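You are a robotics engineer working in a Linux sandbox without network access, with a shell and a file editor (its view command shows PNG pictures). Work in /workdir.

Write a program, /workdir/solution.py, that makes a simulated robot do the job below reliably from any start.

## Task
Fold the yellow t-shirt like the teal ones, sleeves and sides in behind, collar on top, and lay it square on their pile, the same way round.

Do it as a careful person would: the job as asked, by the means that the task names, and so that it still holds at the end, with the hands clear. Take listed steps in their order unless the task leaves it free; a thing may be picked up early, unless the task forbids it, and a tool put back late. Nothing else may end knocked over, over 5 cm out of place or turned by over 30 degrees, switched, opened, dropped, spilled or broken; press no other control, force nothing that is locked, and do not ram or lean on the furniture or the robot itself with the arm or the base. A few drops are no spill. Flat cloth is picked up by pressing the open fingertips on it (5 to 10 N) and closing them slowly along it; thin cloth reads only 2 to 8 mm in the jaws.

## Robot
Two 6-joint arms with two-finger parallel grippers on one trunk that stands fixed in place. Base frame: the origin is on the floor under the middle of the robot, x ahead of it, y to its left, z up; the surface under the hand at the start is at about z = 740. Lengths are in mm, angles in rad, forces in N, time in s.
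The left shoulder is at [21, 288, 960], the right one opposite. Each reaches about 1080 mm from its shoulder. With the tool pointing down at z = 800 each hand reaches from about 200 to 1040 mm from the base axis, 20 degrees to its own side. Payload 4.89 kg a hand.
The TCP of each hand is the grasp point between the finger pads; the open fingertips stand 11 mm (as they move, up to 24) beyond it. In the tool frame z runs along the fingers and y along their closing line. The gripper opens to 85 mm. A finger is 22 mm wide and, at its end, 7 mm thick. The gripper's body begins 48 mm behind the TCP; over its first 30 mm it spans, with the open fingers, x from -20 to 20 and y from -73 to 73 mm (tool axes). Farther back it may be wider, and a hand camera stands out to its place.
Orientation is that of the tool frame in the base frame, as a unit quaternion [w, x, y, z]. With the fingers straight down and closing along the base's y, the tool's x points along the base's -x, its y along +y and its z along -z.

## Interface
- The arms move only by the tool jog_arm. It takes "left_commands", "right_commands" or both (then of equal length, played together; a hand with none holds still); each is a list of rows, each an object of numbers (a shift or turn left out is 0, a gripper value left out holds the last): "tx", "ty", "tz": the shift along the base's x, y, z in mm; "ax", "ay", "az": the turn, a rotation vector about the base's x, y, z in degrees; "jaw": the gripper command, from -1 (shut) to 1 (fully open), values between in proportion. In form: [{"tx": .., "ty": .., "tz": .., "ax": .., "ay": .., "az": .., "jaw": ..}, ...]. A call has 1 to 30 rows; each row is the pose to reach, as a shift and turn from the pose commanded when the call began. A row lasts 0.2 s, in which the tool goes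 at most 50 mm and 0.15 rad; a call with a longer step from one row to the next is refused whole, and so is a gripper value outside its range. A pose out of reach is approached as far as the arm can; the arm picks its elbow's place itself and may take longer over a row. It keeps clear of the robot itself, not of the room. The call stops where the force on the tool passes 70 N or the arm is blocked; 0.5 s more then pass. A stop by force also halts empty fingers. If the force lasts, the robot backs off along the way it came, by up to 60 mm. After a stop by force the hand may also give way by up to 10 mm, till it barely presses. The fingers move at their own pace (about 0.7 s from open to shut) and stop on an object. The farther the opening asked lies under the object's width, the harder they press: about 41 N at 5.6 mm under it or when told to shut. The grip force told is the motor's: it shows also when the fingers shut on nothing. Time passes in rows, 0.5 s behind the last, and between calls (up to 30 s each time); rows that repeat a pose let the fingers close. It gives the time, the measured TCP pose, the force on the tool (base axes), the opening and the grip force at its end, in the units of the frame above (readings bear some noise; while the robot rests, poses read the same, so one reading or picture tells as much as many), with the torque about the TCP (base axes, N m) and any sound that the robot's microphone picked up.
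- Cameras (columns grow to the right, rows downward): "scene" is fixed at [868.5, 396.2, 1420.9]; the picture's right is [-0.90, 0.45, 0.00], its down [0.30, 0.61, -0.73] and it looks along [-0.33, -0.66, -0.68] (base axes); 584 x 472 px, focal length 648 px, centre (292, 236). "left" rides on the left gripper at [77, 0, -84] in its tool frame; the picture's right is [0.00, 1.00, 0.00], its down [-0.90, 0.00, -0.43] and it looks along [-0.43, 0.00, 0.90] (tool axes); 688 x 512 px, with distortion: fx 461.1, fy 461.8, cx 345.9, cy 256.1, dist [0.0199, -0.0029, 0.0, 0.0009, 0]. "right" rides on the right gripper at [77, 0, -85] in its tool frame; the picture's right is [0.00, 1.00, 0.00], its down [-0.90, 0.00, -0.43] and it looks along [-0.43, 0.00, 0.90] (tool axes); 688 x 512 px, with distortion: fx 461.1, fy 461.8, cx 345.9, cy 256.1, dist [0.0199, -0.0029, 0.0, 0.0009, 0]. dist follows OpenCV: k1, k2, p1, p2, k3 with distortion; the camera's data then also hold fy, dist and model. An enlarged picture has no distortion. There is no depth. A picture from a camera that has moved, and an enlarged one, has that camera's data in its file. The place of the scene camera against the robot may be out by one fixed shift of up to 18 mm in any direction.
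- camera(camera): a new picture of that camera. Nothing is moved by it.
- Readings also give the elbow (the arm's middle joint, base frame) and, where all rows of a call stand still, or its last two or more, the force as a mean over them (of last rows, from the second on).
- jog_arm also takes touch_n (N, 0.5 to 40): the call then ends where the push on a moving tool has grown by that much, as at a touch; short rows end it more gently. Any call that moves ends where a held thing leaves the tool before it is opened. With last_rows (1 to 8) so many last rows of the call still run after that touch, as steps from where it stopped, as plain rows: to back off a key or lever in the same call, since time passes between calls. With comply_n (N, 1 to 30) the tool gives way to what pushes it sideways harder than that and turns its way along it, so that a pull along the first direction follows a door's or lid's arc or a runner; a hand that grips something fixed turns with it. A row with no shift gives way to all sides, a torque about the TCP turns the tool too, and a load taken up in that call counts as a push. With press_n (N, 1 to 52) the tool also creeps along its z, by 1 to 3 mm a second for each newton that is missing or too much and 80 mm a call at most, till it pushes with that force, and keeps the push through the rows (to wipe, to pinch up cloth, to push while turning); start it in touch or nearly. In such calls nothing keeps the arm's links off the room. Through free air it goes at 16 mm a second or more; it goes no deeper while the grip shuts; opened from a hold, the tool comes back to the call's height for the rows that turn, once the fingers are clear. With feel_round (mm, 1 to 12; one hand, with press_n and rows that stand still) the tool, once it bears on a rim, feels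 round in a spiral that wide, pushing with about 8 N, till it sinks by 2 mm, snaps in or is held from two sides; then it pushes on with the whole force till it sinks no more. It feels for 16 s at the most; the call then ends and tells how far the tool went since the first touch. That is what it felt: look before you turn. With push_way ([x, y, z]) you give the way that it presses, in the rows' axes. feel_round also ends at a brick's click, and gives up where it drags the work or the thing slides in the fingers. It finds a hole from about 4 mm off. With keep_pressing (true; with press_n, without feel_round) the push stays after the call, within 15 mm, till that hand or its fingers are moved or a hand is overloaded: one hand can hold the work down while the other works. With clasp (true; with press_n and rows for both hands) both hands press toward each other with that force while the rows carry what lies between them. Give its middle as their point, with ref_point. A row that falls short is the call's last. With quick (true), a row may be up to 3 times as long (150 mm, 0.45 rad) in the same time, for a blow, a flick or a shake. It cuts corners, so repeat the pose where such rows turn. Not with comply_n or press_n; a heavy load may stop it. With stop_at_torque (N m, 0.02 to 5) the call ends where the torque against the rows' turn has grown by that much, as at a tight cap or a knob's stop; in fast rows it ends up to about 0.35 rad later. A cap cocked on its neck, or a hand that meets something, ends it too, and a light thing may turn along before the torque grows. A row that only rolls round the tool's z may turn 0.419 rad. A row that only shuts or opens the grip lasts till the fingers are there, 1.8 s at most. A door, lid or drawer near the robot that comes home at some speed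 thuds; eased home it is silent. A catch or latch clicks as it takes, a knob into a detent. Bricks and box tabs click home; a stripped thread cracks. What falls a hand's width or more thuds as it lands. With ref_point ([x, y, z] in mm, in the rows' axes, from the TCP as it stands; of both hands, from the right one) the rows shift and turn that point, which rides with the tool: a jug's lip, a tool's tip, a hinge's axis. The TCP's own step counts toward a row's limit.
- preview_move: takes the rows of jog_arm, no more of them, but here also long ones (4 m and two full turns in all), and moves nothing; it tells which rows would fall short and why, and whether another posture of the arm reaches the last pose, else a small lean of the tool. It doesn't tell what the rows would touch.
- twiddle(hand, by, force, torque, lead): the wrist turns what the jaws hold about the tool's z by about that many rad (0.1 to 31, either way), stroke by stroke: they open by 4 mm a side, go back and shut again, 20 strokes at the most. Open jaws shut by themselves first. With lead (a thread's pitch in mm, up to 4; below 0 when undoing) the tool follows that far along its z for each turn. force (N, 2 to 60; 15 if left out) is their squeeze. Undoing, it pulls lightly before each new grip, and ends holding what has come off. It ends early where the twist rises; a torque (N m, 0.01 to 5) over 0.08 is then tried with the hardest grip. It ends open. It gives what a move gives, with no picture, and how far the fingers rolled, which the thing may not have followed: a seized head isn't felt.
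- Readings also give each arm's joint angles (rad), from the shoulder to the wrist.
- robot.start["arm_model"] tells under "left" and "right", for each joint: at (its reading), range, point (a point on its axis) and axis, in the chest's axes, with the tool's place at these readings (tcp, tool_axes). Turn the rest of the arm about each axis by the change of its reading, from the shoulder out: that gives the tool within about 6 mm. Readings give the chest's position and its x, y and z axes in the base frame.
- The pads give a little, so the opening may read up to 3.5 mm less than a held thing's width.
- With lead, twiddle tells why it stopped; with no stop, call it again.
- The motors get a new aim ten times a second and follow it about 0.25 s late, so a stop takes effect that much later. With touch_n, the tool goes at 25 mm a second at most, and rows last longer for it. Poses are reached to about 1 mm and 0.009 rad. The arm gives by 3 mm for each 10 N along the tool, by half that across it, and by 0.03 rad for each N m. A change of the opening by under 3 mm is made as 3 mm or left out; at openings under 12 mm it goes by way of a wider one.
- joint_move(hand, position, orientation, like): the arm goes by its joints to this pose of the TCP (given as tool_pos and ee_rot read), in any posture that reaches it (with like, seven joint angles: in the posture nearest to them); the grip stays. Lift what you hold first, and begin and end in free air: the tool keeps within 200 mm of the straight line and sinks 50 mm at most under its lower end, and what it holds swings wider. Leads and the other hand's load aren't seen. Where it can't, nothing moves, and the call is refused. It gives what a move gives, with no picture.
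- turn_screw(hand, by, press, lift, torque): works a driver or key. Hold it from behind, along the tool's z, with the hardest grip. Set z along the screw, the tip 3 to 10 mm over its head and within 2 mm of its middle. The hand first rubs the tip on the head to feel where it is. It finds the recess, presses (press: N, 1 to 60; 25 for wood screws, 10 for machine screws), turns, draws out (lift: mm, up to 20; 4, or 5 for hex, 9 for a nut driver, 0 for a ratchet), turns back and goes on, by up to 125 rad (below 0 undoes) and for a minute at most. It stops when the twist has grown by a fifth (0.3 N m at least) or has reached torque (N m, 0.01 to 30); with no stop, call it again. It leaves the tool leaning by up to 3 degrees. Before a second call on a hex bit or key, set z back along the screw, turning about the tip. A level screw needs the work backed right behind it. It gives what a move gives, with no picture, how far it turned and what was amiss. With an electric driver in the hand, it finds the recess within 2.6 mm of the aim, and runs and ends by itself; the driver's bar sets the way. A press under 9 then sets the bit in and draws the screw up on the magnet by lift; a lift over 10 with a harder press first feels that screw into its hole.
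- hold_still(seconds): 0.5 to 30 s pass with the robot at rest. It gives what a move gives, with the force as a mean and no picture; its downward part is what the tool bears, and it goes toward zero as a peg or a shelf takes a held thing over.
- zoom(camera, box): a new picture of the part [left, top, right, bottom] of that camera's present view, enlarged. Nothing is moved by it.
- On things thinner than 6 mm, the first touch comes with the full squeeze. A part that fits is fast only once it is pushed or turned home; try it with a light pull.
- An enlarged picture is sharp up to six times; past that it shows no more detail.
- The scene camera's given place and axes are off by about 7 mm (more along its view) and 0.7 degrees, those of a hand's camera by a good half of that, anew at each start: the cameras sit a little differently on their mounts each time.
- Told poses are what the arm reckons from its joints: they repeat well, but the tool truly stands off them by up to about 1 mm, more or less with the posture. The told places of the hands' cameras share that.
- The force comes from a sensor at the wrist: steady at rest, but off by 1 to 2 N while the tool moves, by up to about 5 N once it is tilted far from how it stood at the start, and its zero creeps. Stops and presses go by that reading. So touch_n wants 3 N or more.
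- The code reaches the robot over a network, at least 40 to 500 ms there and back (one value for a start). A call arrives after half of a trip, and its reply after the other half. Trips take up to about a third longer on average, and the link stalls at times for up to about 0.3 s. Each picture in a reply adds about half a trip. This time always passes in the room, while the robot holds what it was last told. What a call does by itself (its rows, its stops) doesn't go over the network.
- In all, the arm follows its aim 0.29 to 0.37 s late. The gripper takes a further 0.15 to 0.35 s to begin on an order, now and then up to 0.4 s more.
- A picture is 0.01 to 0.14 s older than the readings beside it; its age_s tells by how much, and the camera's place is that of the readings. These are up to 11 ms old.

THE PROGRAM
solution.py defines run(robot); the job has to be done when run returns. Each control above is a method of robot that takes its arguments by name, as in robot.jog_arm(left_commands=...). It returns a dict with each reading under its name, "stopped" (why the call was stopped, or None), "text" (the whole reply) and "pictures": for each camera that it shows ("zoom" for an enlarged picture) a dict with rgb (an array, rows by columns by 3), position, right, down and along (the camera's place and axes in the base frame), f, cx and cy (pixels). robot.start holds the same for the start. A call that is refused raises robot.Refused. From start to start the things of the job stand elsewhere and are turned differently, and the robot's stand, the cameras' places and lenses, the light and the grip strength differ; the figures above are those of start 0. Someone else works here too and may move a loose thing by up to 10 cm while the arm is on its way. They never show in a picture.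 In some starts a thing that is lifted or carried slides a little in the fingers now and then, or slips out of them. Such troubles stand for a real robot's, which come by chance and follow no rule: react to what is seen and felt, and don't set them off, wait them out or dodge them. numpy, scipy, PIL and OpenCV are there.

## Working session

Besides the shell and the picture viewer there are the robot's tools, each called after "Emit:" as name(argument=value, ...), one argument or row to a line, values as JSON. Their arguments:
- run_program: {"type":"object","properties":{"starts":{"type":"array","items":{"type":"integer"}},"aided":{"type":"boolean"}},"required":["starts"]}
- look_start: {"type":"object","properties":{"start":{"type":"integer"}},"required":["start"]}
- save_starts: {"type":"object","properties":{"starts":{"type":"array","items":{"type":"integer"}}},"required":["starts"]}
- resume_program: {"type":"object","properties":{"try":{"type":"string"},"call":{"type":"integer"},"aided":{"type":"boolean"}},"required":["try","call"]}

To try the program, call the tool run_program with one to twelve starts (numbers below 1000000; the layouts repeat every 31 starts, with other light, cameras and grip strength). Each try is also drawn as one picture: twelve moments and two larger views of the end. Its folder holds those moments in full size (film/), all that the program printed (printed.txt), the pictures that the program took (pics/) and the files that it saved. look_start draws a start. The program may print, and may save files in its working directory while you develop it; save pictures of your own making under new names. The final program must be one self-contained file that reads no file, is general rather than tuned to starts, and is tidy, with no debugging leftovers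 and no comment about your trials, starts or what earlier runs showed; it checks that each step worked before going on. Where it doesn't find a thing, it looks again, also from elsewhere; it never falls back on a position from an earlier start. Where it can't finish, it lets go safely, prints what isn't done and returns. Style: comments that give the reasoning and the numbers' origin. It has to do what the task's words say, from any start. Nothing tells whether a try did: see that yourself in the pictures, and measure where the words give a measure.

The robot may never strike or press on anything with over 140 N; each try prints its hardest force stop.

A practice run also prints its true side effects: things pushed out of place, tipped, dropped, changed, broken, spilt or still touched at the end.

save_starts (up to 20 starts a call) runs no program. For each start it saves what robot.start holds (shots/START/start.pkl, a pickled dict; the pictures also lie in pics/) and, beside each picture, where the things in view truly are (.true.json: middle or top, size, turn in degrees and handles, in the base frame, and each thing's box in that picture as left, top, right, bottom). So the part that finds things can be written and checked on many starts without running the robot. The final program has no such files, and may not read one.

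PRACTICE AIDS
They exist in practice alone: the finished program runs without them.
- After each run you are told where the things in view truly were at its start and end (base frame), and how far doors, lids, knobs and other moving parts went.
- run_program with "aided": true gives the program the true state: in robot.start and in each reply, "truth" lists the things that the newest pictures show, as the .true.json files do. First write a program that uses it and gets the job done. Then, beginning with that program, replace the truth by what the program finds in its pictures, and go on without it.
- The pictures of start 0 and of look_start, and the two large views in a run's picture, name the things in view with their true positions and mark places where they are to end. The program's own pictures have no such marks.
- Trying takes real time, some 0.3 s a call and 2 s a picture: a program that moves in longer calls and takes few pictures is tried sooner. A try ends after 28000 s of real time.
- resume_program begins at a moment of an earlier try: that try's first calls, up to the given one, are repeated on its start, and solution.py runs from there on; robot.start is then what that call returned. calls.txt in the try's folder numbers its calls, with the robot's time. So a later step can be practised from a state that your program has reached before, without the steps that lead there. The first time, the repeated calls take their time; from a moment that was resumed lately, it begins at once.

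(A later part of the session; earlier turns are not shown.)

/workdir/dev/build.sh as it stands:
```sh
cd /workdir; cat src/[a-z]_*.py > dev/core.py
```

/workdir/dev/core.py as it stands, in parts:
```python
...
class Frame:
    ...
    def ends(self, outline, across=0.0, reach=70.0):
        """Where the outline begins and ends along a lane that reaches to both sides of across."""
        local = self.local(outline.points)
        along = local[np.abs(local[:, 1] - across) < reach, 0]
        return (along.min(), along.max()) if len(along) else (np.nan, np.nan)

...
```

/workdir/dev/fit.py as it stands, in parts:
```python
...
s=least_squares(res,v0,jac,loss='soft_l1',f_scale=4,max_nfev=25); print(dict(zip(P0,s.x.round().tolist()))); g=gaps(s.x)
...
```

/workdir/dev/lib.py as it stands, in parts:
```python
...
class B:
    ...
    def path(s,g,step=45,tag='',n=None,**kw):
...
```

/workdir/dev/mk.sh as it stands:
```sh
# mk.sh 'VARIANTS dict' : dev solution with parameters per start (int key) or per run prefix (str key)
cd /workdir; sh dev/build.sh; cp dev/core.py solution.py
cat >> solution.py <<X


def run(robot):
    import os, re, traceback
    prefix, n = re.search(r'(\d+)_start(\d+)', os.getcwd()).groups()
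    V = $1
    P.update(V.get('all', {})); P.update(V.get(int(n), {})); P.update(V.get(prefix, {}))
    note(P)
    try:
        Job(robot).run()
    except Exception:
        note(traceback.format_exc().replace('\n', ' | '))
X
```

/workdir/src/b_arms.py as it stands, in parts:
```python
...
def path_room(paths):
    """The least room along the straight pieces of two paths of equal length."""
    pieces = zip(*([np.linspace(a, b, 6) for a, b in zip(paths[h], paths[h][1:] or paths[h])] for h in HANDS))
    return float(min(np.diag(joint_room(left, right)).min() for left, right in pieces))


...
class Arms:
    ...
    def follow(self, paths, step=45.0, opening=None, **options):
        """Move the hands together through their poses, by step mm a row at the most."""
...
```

```bash
cd /workdir; cat src/e_job.py
```

```text
# ---------------------------------------------------------------- the job

class Job:
    STEPS = 48  # seven do the job; the rest are for doing things again

    def __init__(self, robot):
        self.robot, self.arms = robot, Arms(robot)
        self.table = self.pile = self.benches = None
        self.spot = None      # where the shirt is to be looked for
        self.folding = None   # its frame, once it has lain flat
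        self.line = None      # the station where it was last let go, while it is being opened
        self.folds = self.misses = 0

    # ------------------------------------------------------------ looking

    def shot(self, camera):
        return View(self.robot.camera(camera=camera)["pictures"][camera])

    @staticmethod
    def viewpoint(point, yaw=None, height=580.0, hands=HANDS):
        """The hand and pose that show a point from most nearly above, the other arm parked."""
        options = []
        for hand in hands:
            yaws = [arm_bearing(hand, point)] if yaw is None else [near_yaw(hand, point, yaw + turn) for turn in (0, -20, 20)]
            poses, costs = [], []
            for (k, heading), rise, slant in itertools.product(enumerate(yaws), (0, -40, -80), range(-8, 41, 6)):
                # The camera sits 77 mm to the side of the fingers and 108 mm behind their tips,
                # and looks 25.5 degrees across them. The point is put 5 degrees over the
                # picture's middle, away from the fingers.
                pose = np.r_[0, 0, 0, heading, (slant + 5 - 25.5) * unit(heading)]
                camera = at(point - (height + rise) * np.tan(np.radians(slant)) * unit(heading), TABLE + height + rise)
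                pose[:3] = camera - rotation(pose).apply([77, 0, -108])
                poses.append(pose)
                costs.append(abs(slant) - 0.15 * rise + 6 * (k > 0) + norm(point - BASE[hand][:2]) / 100)
            poses = np.array(poses)
            room = joint_room(*(poses if h == hand else PARK[h][None] for h in HANDS)).ravel()
            costs = np.array(costs) + 5 * np.maximum(10 - room, 0)
            options.append((costs.min(), hand, poses[costs.argmin()]))
        return cheapest(options)[1:]

    def look(self, point, yaw=None, height=580.0):
        hand, pose = self.viewpoint(point, yaw, height)
        self.arms.travel({hand: pose}, opening=85)
        return self.shot(hand)

    def survey(self):
        """Map the table from four pairs of places, which together show all that is in reach."""
        views = []
        for x, y in ((420, 380), (760, 420), (720, 160), (400, 160)):
            self.arms.travel({hand: self.viewpoint(np.array([x, SIDE[hand] * y]), 0, hands=[hand])[1]
                              for hand in HANDS}, opening=85)
            views += [self.shot(hand) for hand in HANDS]
        piles = [outline for outline in (view.pile() for view in views) if outline]
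        shirts = [outline for outline in (view.shirt() for view in views) if outline]
        if not shirts or not (piles or self.pile):
            raise Setback("the yellow shirt or the teal pile is not in view")
        if piles and not (self.pile and self.ground(shirts[0].centre, 100) > TABLE):
            self.pile = Pile(max(piles, key=lambda outline: (outline.whole, outline.area)))
        self.spot = max(shirts, key=lambda outline: (outline.whole, outline.area)).centre
        self.table = TableMap(views)
        self.benches = choose_benches(self.table, self.pile)

    def find_pile(self):
        """Measure the pile from close above; again, if it is not where it was."""
        for _ in range(3):
            outline = self.look(self.pile.centre, height=500).pile()
            if outline is None:
                break
            before, self.pile = self.pile, Pile(outline)
            note("pile", self.pile.centre, self.pile.frame.heading, self.pile.length, self.pile.width)  # DEV
            if norm(self.pile.centre - before.centre) < 40:
                return
        self.table = None
        raise Setback("the pile is not where it was")

    def ground(self, point, margin=15):
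        return PILE_TOP if self.pile.covers(point, margin) else TABLE

    def find_shirt(self):
        """The shirt's outline. While it is being folded, the picture is lined up with it."""
        for _ in range(2):
            if self.ground(self.spot) > TABLE:
                view = self.look(self.spot, height=480)
                shirt = view.shirt(PILE_TOP + 12)
            else:
                view = self.look(self.spot, self.folding and self.folding.heading + 180)
                shirt = view.shirt()
            if shirt is None or self.table.outdated(view):
                self.table = None
                raise Setback("the table is not as it was")
            moved, self.spot = norm(shirt.centre - self.spot), shirt.centre
            if moved < (90 if shirt.whole else 30):
                break
        note("shirt", shirt.centre.round(), round(shirt.area), shirt.whole)  # DEV
        return shirt

    # ------------------------------------------------------------ handling cloth

    def pinch(self, plan, gap=30.0):
        """Press the open fingertips on the cloth where a plan begins and close them along it.
        After a miss they take a wider bite and press harder."""
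        note("plan", round(plan.cost), round(plan.room), {h: [np.round(p[k]).astype(int).tolist() for k in (0, -1)] for h, p in plan.paths.items()})  # DEV
        if plan.room < -12:  # the arm model is about that much on the safe side
            raise Setback("the arms have no room for the next step")
        gap, force = gap + 9 * min(self.misses, 3), 10 if self.misses else 7
        self.arms.travel({hand: path[0] + 45 * LIFT for hand, path in plan.paths.items()}, opening=gap)
        self.arms.follow({hand: [path[0] + 7 * LIFT] for hand, path in plan.paths.items()}, step=25, touch_n=10)
        rows = [jog_row(np.zeros(3), np.zeros(3), gap * share) for share in (1, 1, 0.5, 0)]
        self.arms.jog(press_n=force, push_way=[0, 0, -1], **{hand + "_commands": rows for hand in plan.paths})
        # Less than 1.3 mm is one layer at the very tips, which does not bear the shirt.
        if not all(1.3 < self.arms.width(hand) < 15 for hand in plan.paths):
            self.misses += 1
            raise Setback("a pinch took no cloth")
        self.misses = 0

    def release(self, hands):
        """Open just enough to free the cloth without pushing it about."""
        self.arms.set_jaws({hand: min(self.arms.width(hand) + 20, 85) for hand in hands})
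        self.arms.withdraw(hands)

    def carry(self, paths, step, first=1):
        """Follow paths with the pinched cloth and let go at their end. Tells whether the grips held."""
        self.arms.follow({hand: path[first:] for hand, path in paths.items()}, step)
        held = all(map(self.arms.holds, paths))
        self.release(paths)
        note("held", held)  # DEV
        return held

    def let_go(self):
        """Lower what the hands still hold, and free them."""
        poses = {hand: self.arms.pose(hand) for hand in HANDS if self.arms.width(hand) < 15}
        if poses:
            with contextlib.suppress(Setback):
                self.arms.follow({hand: [pose - max(pose[2] - LOW_TRAVEL, 0) * LIFT] for hand, pose in poses.items()}, step=25)
            with contextlib.suppress(Setback):
                self.release(poses)

    def stretch(self):
        """Draw the hands apart till the cloth is taut (4 N), and give their station, eased off a little."""
        def present():
            left, right = (self.arms.pose(hand) for hand in HANDS)
            return between(left[:2], right[:2], left[2])

        line, span = present()[3:5]
        steps = np.arange(1, max(3, 1 + int((CUFF_SPAN + 100 - span) / 30)))
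        self.arms.jog(touch_n=4, **{hand + "_commands": [
            jog_row(at(SIDE[hand] * 15 * k * unit(line), 0), np.zeros(3), None) for k in steps] for hand in HANDS})
        note("stretch", span, present()[4])  # DEV
        return present() - [0, 0, 0, 0, 32, 0]

    # ------------------------------------------------------------ from a heap to a flat shirt

    def fetch(self, shirt):
        """Bring a shirt that two hands cannot open where it lies to the bench, hanging loose."""
        note("FETCH")  # DEV
        point, self.line = shirt.centre, None
        if self.ground(point) > TABLE:
            point = point + 50 * self.pile.frame.axes[0]
        if shirt.depth(point) < 15:
            point = shirt.grip_near(shirt.points[norm(shirt.points - point).argmin()])
        bench = self.benches[0][1]
        plan = plan_fetch(point, self.ground(point, 40) + 25, bench)
        self.pinch(plan)
        self.spot = bench.point(LENGTH / 2, 0)
        self.carry(plan.paths, 45)

    def open_by_ends(self, shirt):
        """Hang the shirt by two far ends and lay it out. The cuffs are the pair that leaves the hem open.
        If the last pair did not, what hung lowest then is a cuff or a hem corner: it is taken next, with
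        the point farthest from it. From any pair, that leads to the cuffs within three rounds."""
        apart = norm(shirt.points[:, None] - shirt.points)
        first = apart.max(1).argmax() if self.line is None else np.abs(
            (shirt.points - self.line[:2]) @ unit(self.line[3] + 90)).argmax()
        grips = [shirt.grip_near(shirt.points[k], 28 + 8 * self.misses) for k in (first, apart[first].argmax())]
        note("OPEN", grips)  # DEV
        pinches = [pinch for pinch in (between(*grips), between(*grips[::-1])) if abs(pinch[3] - 90) < 115]
        if pinches[0][4] < 140 or self.misses > 2 or max(map(self.ground, grips)) > TABLE:
            return self.fetch(shirt)
        plan, end, way = min((plan_swap(self.table, pinch, CUFF_SPAN, CUFF_DROP, False) for pinch in pinches),
                             key=lambda option: option[0].cost)
        if plan.room < -12:
            return self.fetch(shirt)
        self.pinch(plan)
        self.spot, self.line = end[:2] - 150 * unit(way), None
        self.arms.follow({hand: [path[1], np.r_[path[2][:4], path[3][4:]]] for hand, path in plan.paths.items()})
        paths = {hand: path[3:] for hand, path in plan.paths.items()}
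        if all(map(self.arms.holds, HANDS)):
            raised = self.stretch()
            end[4] = raised[4]
            paths = plan_carry([raised] + lay_from(raised, CUFF_DROP, end, way),
                               begin={hand: self.arms.pose(hand) for hand in HANDS}).paths
            if P.get("dropopen"): self.arms.set_jaws({P.pop("dropopen"): 40})  # DEV
        if self.carry(paths, 45):
            self.line = end

    def spread(self, shirt, hem, first, second):
        """Hang the shirt by its hem and lay it on the bench. For it to land face down, the right hand needs
        the corner left of the heading if it lies face down now, else the other. Where the arms would
        have to cross for that, it is first laid where they need not."""
        inset = INSET + 4 * self.misses
        grips = [corner + inset * (hem.axes[0] + side * hem.axes[1]) for corner, side in ((first, -1), (second, 1))]
        if not face_up(shirt, hem):
            grips.reverse()
        pinch = between(*grips)
        span = max(pinch[4], WIDTH - 2 * inset + 6)  # the hem gives, and lies smoother for a light pull
        note("SPREAD", pinch.round(), "face up", face_up(shirt, hem))  # DEV
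        plan, end, way = plan_benching(self.benches, pinch, span)
        if plan.room < -12:
            note("swap", plan.room)  # DEV
            plan, end, way = plan_swap(self.table, between(*grips[::-1]), span, HEM_DROP, True)
        if plan.room < -12 or self.misses > 2:
            return self.open_by_ends(shirt)
        self.pinch(plan)
        self.spot, self.line = end[:2] - (LENGTH / 2 - INSET) * unit(way), None
        if P.get("drophem"):  # DEV
            self.arms.follow({h: p[1:4] for h, p in plan.paths.items()}); self.arms.set_jaws({P.pop("drophem"): 40}); return self.carry(plan.paths, 45, 4)  # DEV
        self.carry(plan.paths, 45)

    # ------------------------------------------------------------ from a flat shirt to the pile

    def turn_over(self, moves, way, height, slack, gap=30.0):
        plan = plan_fold(moves, way, height, slack)
        self.pinch(plan, gap)
        self.carry(plan.paths, 30)

    def side_moves(self, shirt, side):
        """The moves that turn in what is still out of one side: its hem corner, its cuff or both."""
        frame, moves = self.folding, []
        # The folded shirt spreads by about 10 mm when it is lifted, so the strip is made narrower than the pile.
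        half = P.get("half", 88)
        hem, _ = frame.ends(shirt, side * 110, 20)
        corner = frame.edge(shirt, side, max(hem, 0) + 35, 10)[0]
        if corner > half + 25:
            moves.append(side_move(frame, side, max(hem, 0) + 24, corner - 16 - 3 * self.misses, P.get("hhalf", 86)))
        local = frame.local(shirt.points) * [1, side]
        tip = np.where(local[:, 0] > 220, local[:, 1], 0).argmax()
        if local[tip, 1] > half + 25:
            along, across = frame.local(shirt.grip_near(shirt.points[tip], 42 + 6 * self.misses)) * [1, side]
            # The pinch and the bend take up about 10 mm of the sleeve's length.
            moves.append(side_move(frame, side, along, across, half + 5))
        return moves

    def halve(self, strip):
        """Turn the hem up so that the fold comes 220 mm below the collar's top; it grows to the pile's
        229 mm when it is hung by that fold. The pinch and the bend take up 12 mm."""
        frame = self.folding
        landing = 2 * (frame.ends(strip)[1] - P.get("folded", 220)) - 12
        moves = []
        for side in (1, -1):
            across = side * (frame.edge(strip, side, frame.ends(strip)[0] + 35)[0] - 22)
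            along = frame.ends(strip, across, 8)[0] + INSET + 3 * self.misses
            moves.append((frame.point(along, across), frame.point(landing - along, across)))
        self.turn_over(moves, frame.heading + 180, 26, 30, gap=36)

    def stack(self, packet):
        frame = self.folding
        fold = max(frame.ends(packet, across, 10)[0] for across in (65, -65))
        self.find_pile()
        plan = plan_stacking(Frame(frame.point(fold, 0), frame.heading), frame.ends(packet)[1] - fold,
                             frame.widths(packet, fold + 30)[0], self.pile)
        self.pinch(plan, P.get("sgap", 44))
        self.spot, self.folding = self.pile.centre, None
        # In one go and briskly: while it hangs, the sides slowly swing open.
        self.carry(plan.paths, P.get("sstep", 48))

    def fold(self, shirt):
        """Do the fold that the outline calls for. Tells whether it called for one."""
        frame = self.folding
        begin, top = frame.ends(shirt)
        self.folds += 1
        if self.folds > 9 or not top - begin > 150:
            return False
        along = np.linspace(begin + 25, top - 65, 13)
        note("FOLD", np.round([begin, top]), [frame.edge(shirt, side, along).round().tolist() for side in (1, -1)])  # DEV
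        whole = top - begin > LENGTH - 50
        for side in (1, -1):
            moves = self.side_moves(shirt, side) if whole else []
            if moves:
                self.turn_over(moves, frame.heading + 90 * side, 20, 60)
                return True
        # Both sides are in. Only a strip or packet near the pile's size can end up neat.
        if not np.all(np.abs(frame.widths(shirt, along) - 180) < 30):
            return False
        self.folding = frame.centred(shirt, along)
        if whole:
            self.halve(shirt)
        elif abs(top - begin - 222) < 28:
            self.stack(shirt)
        else:
            return False
        return True

    # ------------------------------------------------------------ the whole

    def advance(self, shirt):
        """Do the step that the shirt's present state calls for."""
        if self.folding and self.fold(shirt):
            return
        hem = self.folding is None and find_hem(shirt)
        body = hem and not face_up(shirt, hem[0]) and body_frame(shirt, hem[0])
        self.folding = None
        if body and any(norm(body.origin - bench.origin) + 3 * abs(wrap(body.heading - bench.heading)) < 90
                        for _, bench in self.benches):
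            note("frame", body.origin, body.heading)  # DEV
            self.folding, self.folds = body, 0
            self.fold(shirt)
        elif hem:
            self.spread(shirt, *hem)
        else:
            self.open_by_ends(shirt)

    def run(self):
        """Work till the shirt lies neatly on the pile, and give what is not done."""
        undone = ["the shirt is not on the pile"]
        for step in range(P.get("steps", self.STEPS)):
            try:
                if self.table is None:
                    self.survey()
                shirt = self.find_shirt()
                if self.ground(shirt.centre) > TABLE:
                    undone = self.pile.faults(shirt)
                    note("FAULTS", undone, self.robot.camera(camera="scene").get("truth"))  # DEV
                    if P.pop("redo", 0): undone = ["test"]  # DEV
                    elif P.get("once"): break  # DEV
                    # Taking it off again is only worth it with enough steps left to fold it anew.
                    if not undone or step > self.STEPS - 16:
                        break
                    undone = ["the shirt is not on the pile"]
                    self.fetch(shirt)
                else:
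                    self.advance(shirt)
            except (Setback, self.robot.Refused) as setback:
                print("Setback:", setback)
                note("SETBACK", setback)  # DEV
                self.let_go()
        return undone
```

```bash
cd /workdir; python - <<'E'
import re
p='src/e_job.py'; s=open(p).read()
old="""        self.arms.follow({hand: [path[1], np.r_[path[2][:4], path[3][4:]]] for hand, path in plan.paths.items()})
"""
new="""        # The stretch is a plain shift, so it is made with a lean that has room at both of its ends.
        shifts = [{hand: [np.r_[path[k][:4], path[lean][4:]] for k in (2, 3)] for hand, path in plan.paths.items()}
                  for lean in (3, 2)]
        shift = max(shifts, key=lambda paths: min(path_room(paths), 10))
        self.arms.follow({hand: [path[1], shift[hand][0]] for hand, path in plan.paths.items()})
"""
assert old in s
open(p,'w').write(s.replace(old,new))
E
sh dev/build.sh; cat dev/dry.py; cd /tmp; OMP_NUM_THREADS=1 python /workdir/dev/dry.py "[19]" "{}"
```

```text
import sys,os,time,glob,re; sys.path.insert(0,'/workdir/dev')
import core; from core import *; from data import D; from fake import Fake; from lib import loadpic
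def pic(f):
    p=loadpic('/workdir/runs/'+f); return {k:np.array(v) if isinstance(v,list) else v for k,v in p.items()}
def moved(p,o,h,o2,h2):
    R=Rotation.from_rotvec([0,0,h2-h],degrees=True); q=dict(p)
    q['position']=R.apply(p['position']-at(o,0))+at(o2,0)
    for k in ('right','down','along'): q[k]=R.apply(p[k])
    return q
LAID=(pic('006_start62/pics/013_right.png'),[744,-259],182)
ST=[(pic(f'016_start11/pics/{k}_right.png'),[767.17,-171.61],179.75) for k in ('059','077','097','114')]
DONE=(pic(sorted(glob.glob('/workdir/runs/019_start11/pics/*t.png'))[-1][14:]),[481.57,185.42],-20.16)
def dry(n,par={},verbose=False):
    core.P.clear(); core.P.update(par); rng=np.random.default_rng(n+par.get('seed',0)*100); out=[]
    def note(*a):
        t=re.sub(r"np.float\d+|array|(?<=\.\d)\d+","",' '.join(map(str,a)).replace('\n',''))
        if verbose or a[0] in ('SETBACK','swap','FETCH'): print('   ',t[:260])
        if a[0]=='plan': out.append(f'{a[1]}/{a[2]}')
        if a[0]=='benches': out.append(str([x[0] for x in a[1:]]))
    core.note=note
    d=D(n); f=Fake(n); j=Job(f); S=dict(pic=d['heap'],q=list(d['survey']),k=0)
    def shot(c):
        if S['q']: return View(S['q'].pop(0))
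        return View(d['pile'] if S.get('pile') else S['pic'])
    j.shot=shot; TableMap.outdated=lambda s,v:False
    fp=j.find_pile
    def find_pile(): S['pile']=1; fp(); S['pile']=0
    j.find_pile=find_pile
    def wrapm(name,after):
        m=getattr(j,name)
        def g(*a,**k): r=m(*a,**k); after(); return r
        setattr(j,name,g)
    def laid():
        if j.line is None: S['pic']=moved(*LAID,j.benches[0][1].point(100,0),90); return
        way=bearing(j.line[:2]-j.spot); S['pic']=moved(*LAID,j.line[:2]-305*unit(way)+rng.normal(0,14,2),way+rng.normal(0,4))
    def flat():
        B=[b for _,b in j.benches if norm(j.spot-b.point(212,0))<5]
        if not B: S['pic']=moved(*LAID,j.spot+212*unit(S['way']),S['way']+180); return
        S['F']=B[0].origin+rng.normal(0,8,2),B[0].heading+rng.normal(0,2); out.append(f'{B[0].origin} {B[0].heading}'); S['pic']=moved(*ST[0],*S['F']); S['k']=0
    ps=core.plan_swap
    def plan_swap(*a): r=ps(*a); S['way']=r[2]; return r
    core.plan_swap=plan_swap
    def fold(): S['k']+=1; S['pic']=moved(*ST[S['k']],*S['F'])
    def done(): S['pic']=moved(*DONE,j.pile.centre,j.pile.frame.heading)
    wrapm('open_by_ends',laid); wrapm('spread',flat); wrapm('turn_over',fold); wrapm('stack',done)
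    def stretch():
        s=between(*(j.arms.pose(h)[:2] for h in HANDS),j.arms.pose('left')[2]); s[4]=rng.uniform(465,520)
        j.arms.follow({h:[np.r_[hand_point(s,h),j.arms.pose(h)[2:]]] for h in HANDS}); s[4]-=32; return s
    j.stretch=stretch; core.P.setdefault('steps',8)
    t=time.time()
    try: r=j.run()
    finally: core.plan_swap=ps
    print(n,'worst',round(f.worst),'robot s',round(f.t),'cpu',round(time.time()-t),r,*out,flush=True)
if __name__=='__main__':
    for n in eval(sys.argv[1]): dry(n,eval(sys.argv[2]) if len(sys.argv)>2 else {},len(sys.argv)>3)
   LOW -14 ['g', 'open_by_ends', 'stretch', 'follow'] 3 4 [([564, -75, 1090, -18, 10, -10], 166), ([892, -436, 1090, -48, 0, 0], -14)]
19 worst -14 robot s 153 cpu 37 [] [391, 448, 492, 550] 160/18 145/16 [800. -20.] 250.0 60/15 44/15 100/11 86/11
```

```bash
cd /workdir; sh dev/mk.sh "{'all':dict(once=1,steps=13), 5:dict(sgap=50,below=22), 12:dict(sgap=40,below=13), 28:dict(sgap=50,below=16), 1:dict(dropopen='left',steps=15), 3:dict(drophem='right',steps=15,sgap=47,below=19), 11:dict(redo=1,steps=19), 14:dict(laytrail=20), 30:dict(tilt=30)}"
```

```text
(no output)
```

Emit:
run_program(
  starts=[19,26,5,12,28,22,1,3,27,11,14,30],
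  aided=true,
)

```text
start 19: the program ran to its end; ended at 250 s after 83 calls; force stops 0; side effects: none; picture: runs/020_start19/film.png
truly, at the start (base frame, mm): yellow t-shirt middle [809.0, -283.0, 772.0], its own corners (two of the hem, then the upper outer ends) [[888.0, -292.0, 741.0], [815.0, -288.0, 741.0], [776.0, -178.0, 741.0], [851.0, -368.0, 741.0]], the middle of its top edge [730.0, -248.0, 745.0], 20% lying open; folded teal t-shirt middle [493.0, -57.0, 771.0], turned -104.0 degrees; folded teal t-shirt middle [499.0, -61.0, 750.0], turned -105.0 degrees
truly, at the end (base frame, mm): yellow t-shirt middle [544.0, -464.0, 748.0], its own corners (two of the hem, then the upper outer ends) [[297.0, -492.0, 745.0], [411.0, -312.0, 742.0], [706.0, -360.0, 748.0], [529.0, -386.0, 741.0]], the middle of its top edge [730.0, -530.0, 742.0], 60% lying open
Setback: a move fell short: out of reach
Setback: a move fell short: out of reach
Setback: a move fell short: out of reach
Setback: a move fell short: out of reach
Setback: a move fell short: out of reach
Setback: a move fell short: out of reach
Setback: a move fell short: out of reach
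Setback: a move fell short: out of reach
Setback: a move fell short: out of reach

start 26: the program ran to its end; ended at 365 s after 128 calls; force stops 3, the hardest at 70 N; side effects: none; picture: runs/020_start26/film.png
truly, at the start (base frame, mm): yellow t-shirt middle [811.0, 177.0, 772.0], its own corners (two of the hem, then the upper outer ends) [[866.0, 234.0, 741.0], [818.0, 179.0, 741.0], [708.0, 215.0, 741.0], [904.0, 158.0, 741.0]], the middle of its top edge [734.0, 136.0, 745.0], 20% lying open; folded teal t-shirt middle [537.0, 125.0, 771.0], turned -57.0 degrees; folded teal t-shirt middle [544.0, 125.0, 750.0], turned -59.0 degrees
truly, at the end (base frame, mm): yellow t-shirt middle [797.0, -19.0, 751.0], its own corners (two of the hem, then the upper outer ends) [[605.0, 161.0, 787.0], [669.0, -50.0, 752.0], [990.0, -145.0, 750.0], [820.0, -42.0, 773.0]], the middle of its top edge [825.0, -191.0, 742.0], 40% lying open; folded teal t-shirt middle [539.0, 128.0, 750.0], turned -56.0 degrees; folded teal t-shirt middle [489.0, 128.0, 771.0], turned -43.0 degrees
Setback: a move fell short: stopped in row 4 (left hand): the force on the tool passed its limit at 70 N (the readings are from after the stop); the commanded pose is now the measured one
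Setback: a move fell short: stopped in row 22 (left hand): the force on the tool passed its limit at 70 N (the readings are from after the stop); the commanded pose is now the measured one
Setback: a pinch took no cloth
Setback: a move fell short: stopped in row 20 (left hand): the force on the tool passed its limit at 70 N (the readings are from after the stop); the commanded pose is now the measured one
Setback: a pinch took no cloth
Setback: a pinch took no cloth
Setback: a pinch took no cloth
Setback: a pinch took no cloth
Setback: a pinch took no cloth
Setback: a pinch took no cloth

start 5: the program ran to its end; ended at 514 s after 129 calls; force stops 0; side effects: none; picture: runs/020_start5/film.png
truly, at the start (base frame, mm): yellow t-shirt middle [772.0, -113.0, 772.0], its own corners (two of the hem, then the upper outer ends) [[849.0, -92.0, 741.0], [779.0, -115.0, 741.0], [704.0, -26.0, 741.0], [841.0, -177.0, 741.0]], the middle of its top edge [685.0, -107.0, 745.0], 21% lying open; folded teal t-shirt middle [399.0, 3.0, 771.0], turned -87.0 degrees; folded teal t-shirt middle [408.0, 6.0, 750.0], turned -88.0 degrees
truly, at the end (base frame, mm): yellow t-shirt middle [627.0, -227.0, 751.0], its own corners (two of the hem, then the upper outer ends) [[679.0, -31.0, 793.0], [752.0, -85.0, 771.0], [611.0, -317.0, 755.0], [574.0, -302.0, 765.0]], the middle of its top edge [548.0, -407.0, 742.0], 43% lying open; folded teal t-shirt middle [399.0, 3.0, 771.0], turned -87.0 degrees; folded teal t-shirt middle [408.0, 6.0, 750.0], turned -88.0 degrees
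Setback: a pinch took no cloth
Setback: a move fell short: out of reach

start 12: the program ran to its end; ended at 303 s after 88 calls; force stops 0; side effects: none; picture: runs/020_start12/film.png
truly, at the start (base frame, mm): yellow t-shirt middle [634.0, -207.0, 772.0], its own corners (two of the hem, then the upper outer ends) [[711.0, -224.0, 741.0], [639.0, -212.0, 741.0], [613.0, -99.0, 741.0], [666.0, -296.0, 741.0]], the middle of its top edge [559.0, -163.0, 745.0], 21% lying open; folded teal t-shirt middle [410.0, -3.0, 771.0], turned -63.0 degrees; folded teal t-shirt middle [415.0, -3.0, 750.0], turned -65.0 degrees
truly, at the end (base frame, mm): yellow t-shirt middle [385.0, -12.0, 797.0], its own corners (two of the hem, then the upper outer ends) [[463.0, 99.0, 789.0], [502.0, -13.0, 791.0], [408.0, -40.0, 796.0], [406.0, -24.0, 794.0]], the middle of its top edge [479.0, 37.0, 802.0], 27% lying open; folded teal t-shirt middle [410.0, -1.0, 771.0], turned -65.0 degrees; folded teal t-shirt middle [415.0, -2.0, 750.0], turned -65.0 degrees
Setback: a move fell short: out of reach
Setback: a pinch took no cloth

start 28: the program ran to its end; ended at 545 s after 141 calls; force stops 0; side effects: none; picture: runs/020_start28/film.png
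truly, at the start (base frame, mm): yellow t-shirt middle [714.0, -161.0, 772.0], its own corners (two of the hem, then the upper outer ends) [[792.0, -146.0, 741.0], [721.0, -163.0, 741.0], [652.0, -69.0, 741.0], [779.0, -230.0, 741.0]], the middle of its top edge [628.0, -149.0, 745.0], 20% lying open; folded teal t-shirt middle [477.0, 38.0, 771.0], turned -101.0 degrees; folded teal t-shirt middle [483.0, 32.0, 750.0], turned -102.0 degrees
truly, at the end (base frame, mm): yellow t-shirt middle [535.0, -327.0, 747.0], its own corners (two of the hem, then the upper outer ends) [[436.0, -179.0, 741.0], [660.0, -282.0, 742.0], [698.0, -358.0, 762.0], [322.0, -408.0, 756.0]], the middle of its top edge [586.0, -443.0, 757.0], 62% lying open
Setback: a pinch took no cloth

start 22: the program ran to its end; ended at 240 s after 70 calls; force stops 0; side effects: none; picture: runs/020_start22/film.png
truly, at the start (base frame, mm): yellow t-shirt middle [841.0, -112.0, 772.0], its own corners (two of the hem, then the upper outer ends) [[918.0, -132.0, 741.0], [847.0, -117.0, 741.0], [825.0, -3.0, 741.0], [870.0, -202.0, 741.0]], the middle of its top edge [768.0, -65.0, 745.0], 20% lying open; folded teal t-shirt middle [558.0, 110.0, 771.0], turned -81.0 degrees; folded teal t-shirt middle [566.0, 118.0, 750.0], turned -82.0 degrees
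truly, at the end (base frame, mm): yellow t-shirt middle [547.0, 107.0, 796.0], its own corners (two of the hem, then the upper outer ends) [[632.0, 189.0, 792.0], [649.0, 76.0, 785.0], [581.0, 108.0, 802.0], [567.0, 66.0, 799.0]], the middle of its top edge [661.0, 106.0, 783.0], 27% lying open; folded teal t-shirt middle [558.0, 110.0, 771.0], turned -81.0 degrees; folded teal t-shirt middle [566.0, 118.0, 750.0], turned -82.0 degrees

start 1: the program ran to its end; ended at 359 s after 95 calls; force stops 0; side effects: none; picture: runs/020_start1/film.png
truly, at the start (base frame, mm): yellow t-shirt middle [687.0, -143.0, 772.0], its own corners (two of the hem, then the upper outer ends) [[765.0, -130.0, 741.0], [694.0, -146.0, 741.0], [627.0, -51.0, 741.0], [750.0, -213.0, 741.0]], the middle of its top edge [601.0, -130.0, 745.0], 20% lying open; folded teal t-shirt middle [458.0, 144.0, 771.0], turned -74.0 degrees; folded teal t-shirt middle [465.0, 150.0, 750.0], turned -75.0 degrees
truly, at the end (base frame, mm): yellow t-shirt middle [447.0, 140.0, 796.0], its own corners (two of the hem, then the upper outer ends) [[529.0, 222.0, 790.0], [557.0, 110.0, 790.0], [476.0, 105.0, 798.0], [441.0, 168.0, 801.0]], the middle of its top edge [550.0, 166.0, 783.0], 26% lying open; folded teal t-shirt middle [458.0, 144.0, 771.0], turned -74.0 degrees; folded teal t-shirt middle [465.0, 150.0, 750.0], turned -75.0 degrees

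start 3: the program ran to its end; ended at 488 s after 126 calls; force stops 0; side effects: none; picture: runs/020_start3/film.png
truly, at the start (base frame, mm): yellow t-shirt middle [767.0, -94.0, 772.0], its own corners (two of the hem, then the upper outer ends) [[846.0, -89.0, 741.0], [774.0, -98.0, 741.0], [717.0, 4.0, 741.0], [823.0, -170.0, 741.0]], the middle of its top edge [683.0, -72.0, 745.0], 20% lying open; folded teal t-shirt middle [532.0, 175.0, 771.0], turned -88.0 degrees; folded teal t-shirt middle [541.0, 178.0, 750.0], turned -89.0 degrees
truly, at the end (base frame, mm): yellow t-shirt middle [526.0, 174.0, 796.0], its own corners (two of the hem, then the upper outer ends) [[626.0, 243.0, 789.0], [626.0, 133.0, 793.0], [544.0, 144.0, 797.0], [540.0, 234.0, 792.0]], the middle of its top edge [637.0, 171.0, 785.0], 26% lying open; folded teal t-shirt middle [532.0, 175.0, 771.0], turned -88.0 degrees; folded teal t-shirt middle [541.0, 178.0, 750.0], turned -89.0 degrees
Setback: a pinch took no cloth

start 27: the program ran to its end; ended at 316 s after 94 calls; force stops 0; side effects: none; picture: runs/020_start27/film.png
truly, at the start (base frame, mm): yellow t-shirt middle [713.0, 157.0, 772.0], its own corners (two of the hem, then the upper outer ends) [[792.0, 151.0, 741.0], [719.0, 153.0, 741.0], [676.0, 261.0, 741.0], [757.0, 74.0, 741.0]], the middle of its top edge [633.0, 190.0, 745.0], 21% lying open; folded teal t-shirt middle [373.0, 345.0, 771.0], turned -84.0 degrees; folded teal t-shirt middle [382.0, 351.0, 750.0], turned -85.0 degrees
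truly, at the end (base frame, mm): yellow t-shirt middle [351.0, 348.0, 795.0], its own corners (two of the hem, then the upper outer ends) [[430.0, 414.0, 789.0], [467.0, 255.0, 789.0], [392.0, 304.0, 788.0], [354.0, 385.0, 795.0]], the middle of its top edge [456.0, 361.0, 783.0], 28% lying open; folded teal t-shirt middle [373.0, 345.0, 771.0], turned -84.0 degrees; folded teal t-shirt middle [382.0, 351.0, 750.0], turned -85.0 degrees
Setback: a move fell short: out of reach

start 11: the program ran to its end; ended at 272 s after 79 calls; force stops 0; side effects: none; picture: runs/020_start11/film.png
truly, at the start (base frame, mm): yellow t-shirt middle [760.0, -36.0, 772.0], its own corners (two of the hem, then the upper outer ends) [[839.0, -36.0, 741.0], [766.0, -40.0, 741.0], [715.0, 65.0, 741.0], [810.0, -116.0, 741.0]], the middle of its top edge [677.0, -9.0, 745.0], 21% lying open; folded teal t-shirt middle [483.0, 187.0, 771.0], turned -111.0 degrees; folded teal t-shirt middle [488.0, 188.0, 750.0], turned -112.0 degrees
truly, at the end (base frame, mm): yellow t-shirt middle [483.0, 179.0, 793.0], its own corners (two of the hem, then the upper outer ends) [[609.0, 254.0, 758.0], [531.0, 85.0, 784.0], [541.0, 173.0, 795.0], [555.0, 162.0, 789.0]], the middle of its top edge [591.0, 137.0, 781.0], 32% lying open; folded teal t-shirt middle [483.0, 187.0, 771.0], turned -111.0 degrees; folded teal t-shirt middle [488.0, 188.0, 750.0], turned -112.0 degrees
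Setback: a pinch took no cloth

start 14: the program ran to its end; ended at 288 s after 71 calls; force stops 0; side effects: none; picture: runs/020_start14/film.png
truly, at the start (base frame, mm): yellow t-shirt middle [804.0, -56.0, 772.0], its own corners (two of the hem, then the upper outer ends) [[882.0, -46.0, 741.0], [811.0, -59.0, 741.0], [748.0, 40.0, 741.0], [863.0, -129.0, 741.0]], the middle of its top edge [719.0, -38.0, 745.0], 20% lying open; folded teal t-shirt middle [507.0, 213.0, 771.0], turned -67.0 degrees
truly, at the end (base frame, mm): yellow t-shirt middle [485.0, 201.0, 796.0], its own corners (two of the hem, then the upper outer ends) [[561.0, 301.0, 796.0], [591.0, 211.0, 788.0], [488.0, 231.0, 807.0], [508.0, 188.0, 798.0]], the middle of its top edge [590.0, 232.0, 795.0], 27% lying open; folded teal t-shirt middle [506.0, 213.0, 771.0], turned -67.0 degrees

start 30: the program ran to its end; ended at 242 s after 70 calls; force stops 0; side effects: none; picture: runs/020_start30/film.png
truly, at the start (base frame, mm): yellow t-shirt middle [747.0, -3.0, 772.0], its own corners (two of the hem, then the upper outer ends) [[825.0, 12.0, 741.0], [754.0, -5.0, 741.0], [686.0, 89.0, 741.0], [811.0, -72.0, 741.0]], the middle of its top edge [661.0, 9.0, 745.0], 21% lying open; folded teal t-shirt middle [412.0, 297.0, 771.0], turned -88.0 degrees; folded teal t-shirt middle [422.0, 300.0, 750.0], turned -89.0 degrees
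truly, at the end (base frame, mm): yellow t-shirt middle [403.0, 301.0, 794.0], its own corners (two of the hem, then the upper outer ends) [[503.0, 353.0, 783.0], [504.0, 272.0, 787.0], [415.0, 326.0, 797.0], [423.0, 259.0, 793.0]], the middle of its top edge [513.0, 308.0, 783.0], 27% lying open; folded teal t-shirt middle [412.0, 297.0, 771.0], turned -88.0 degrees; folded teal t-shirt middle [422.0, 300.0, 750.0], turned -89.0 degrees
```

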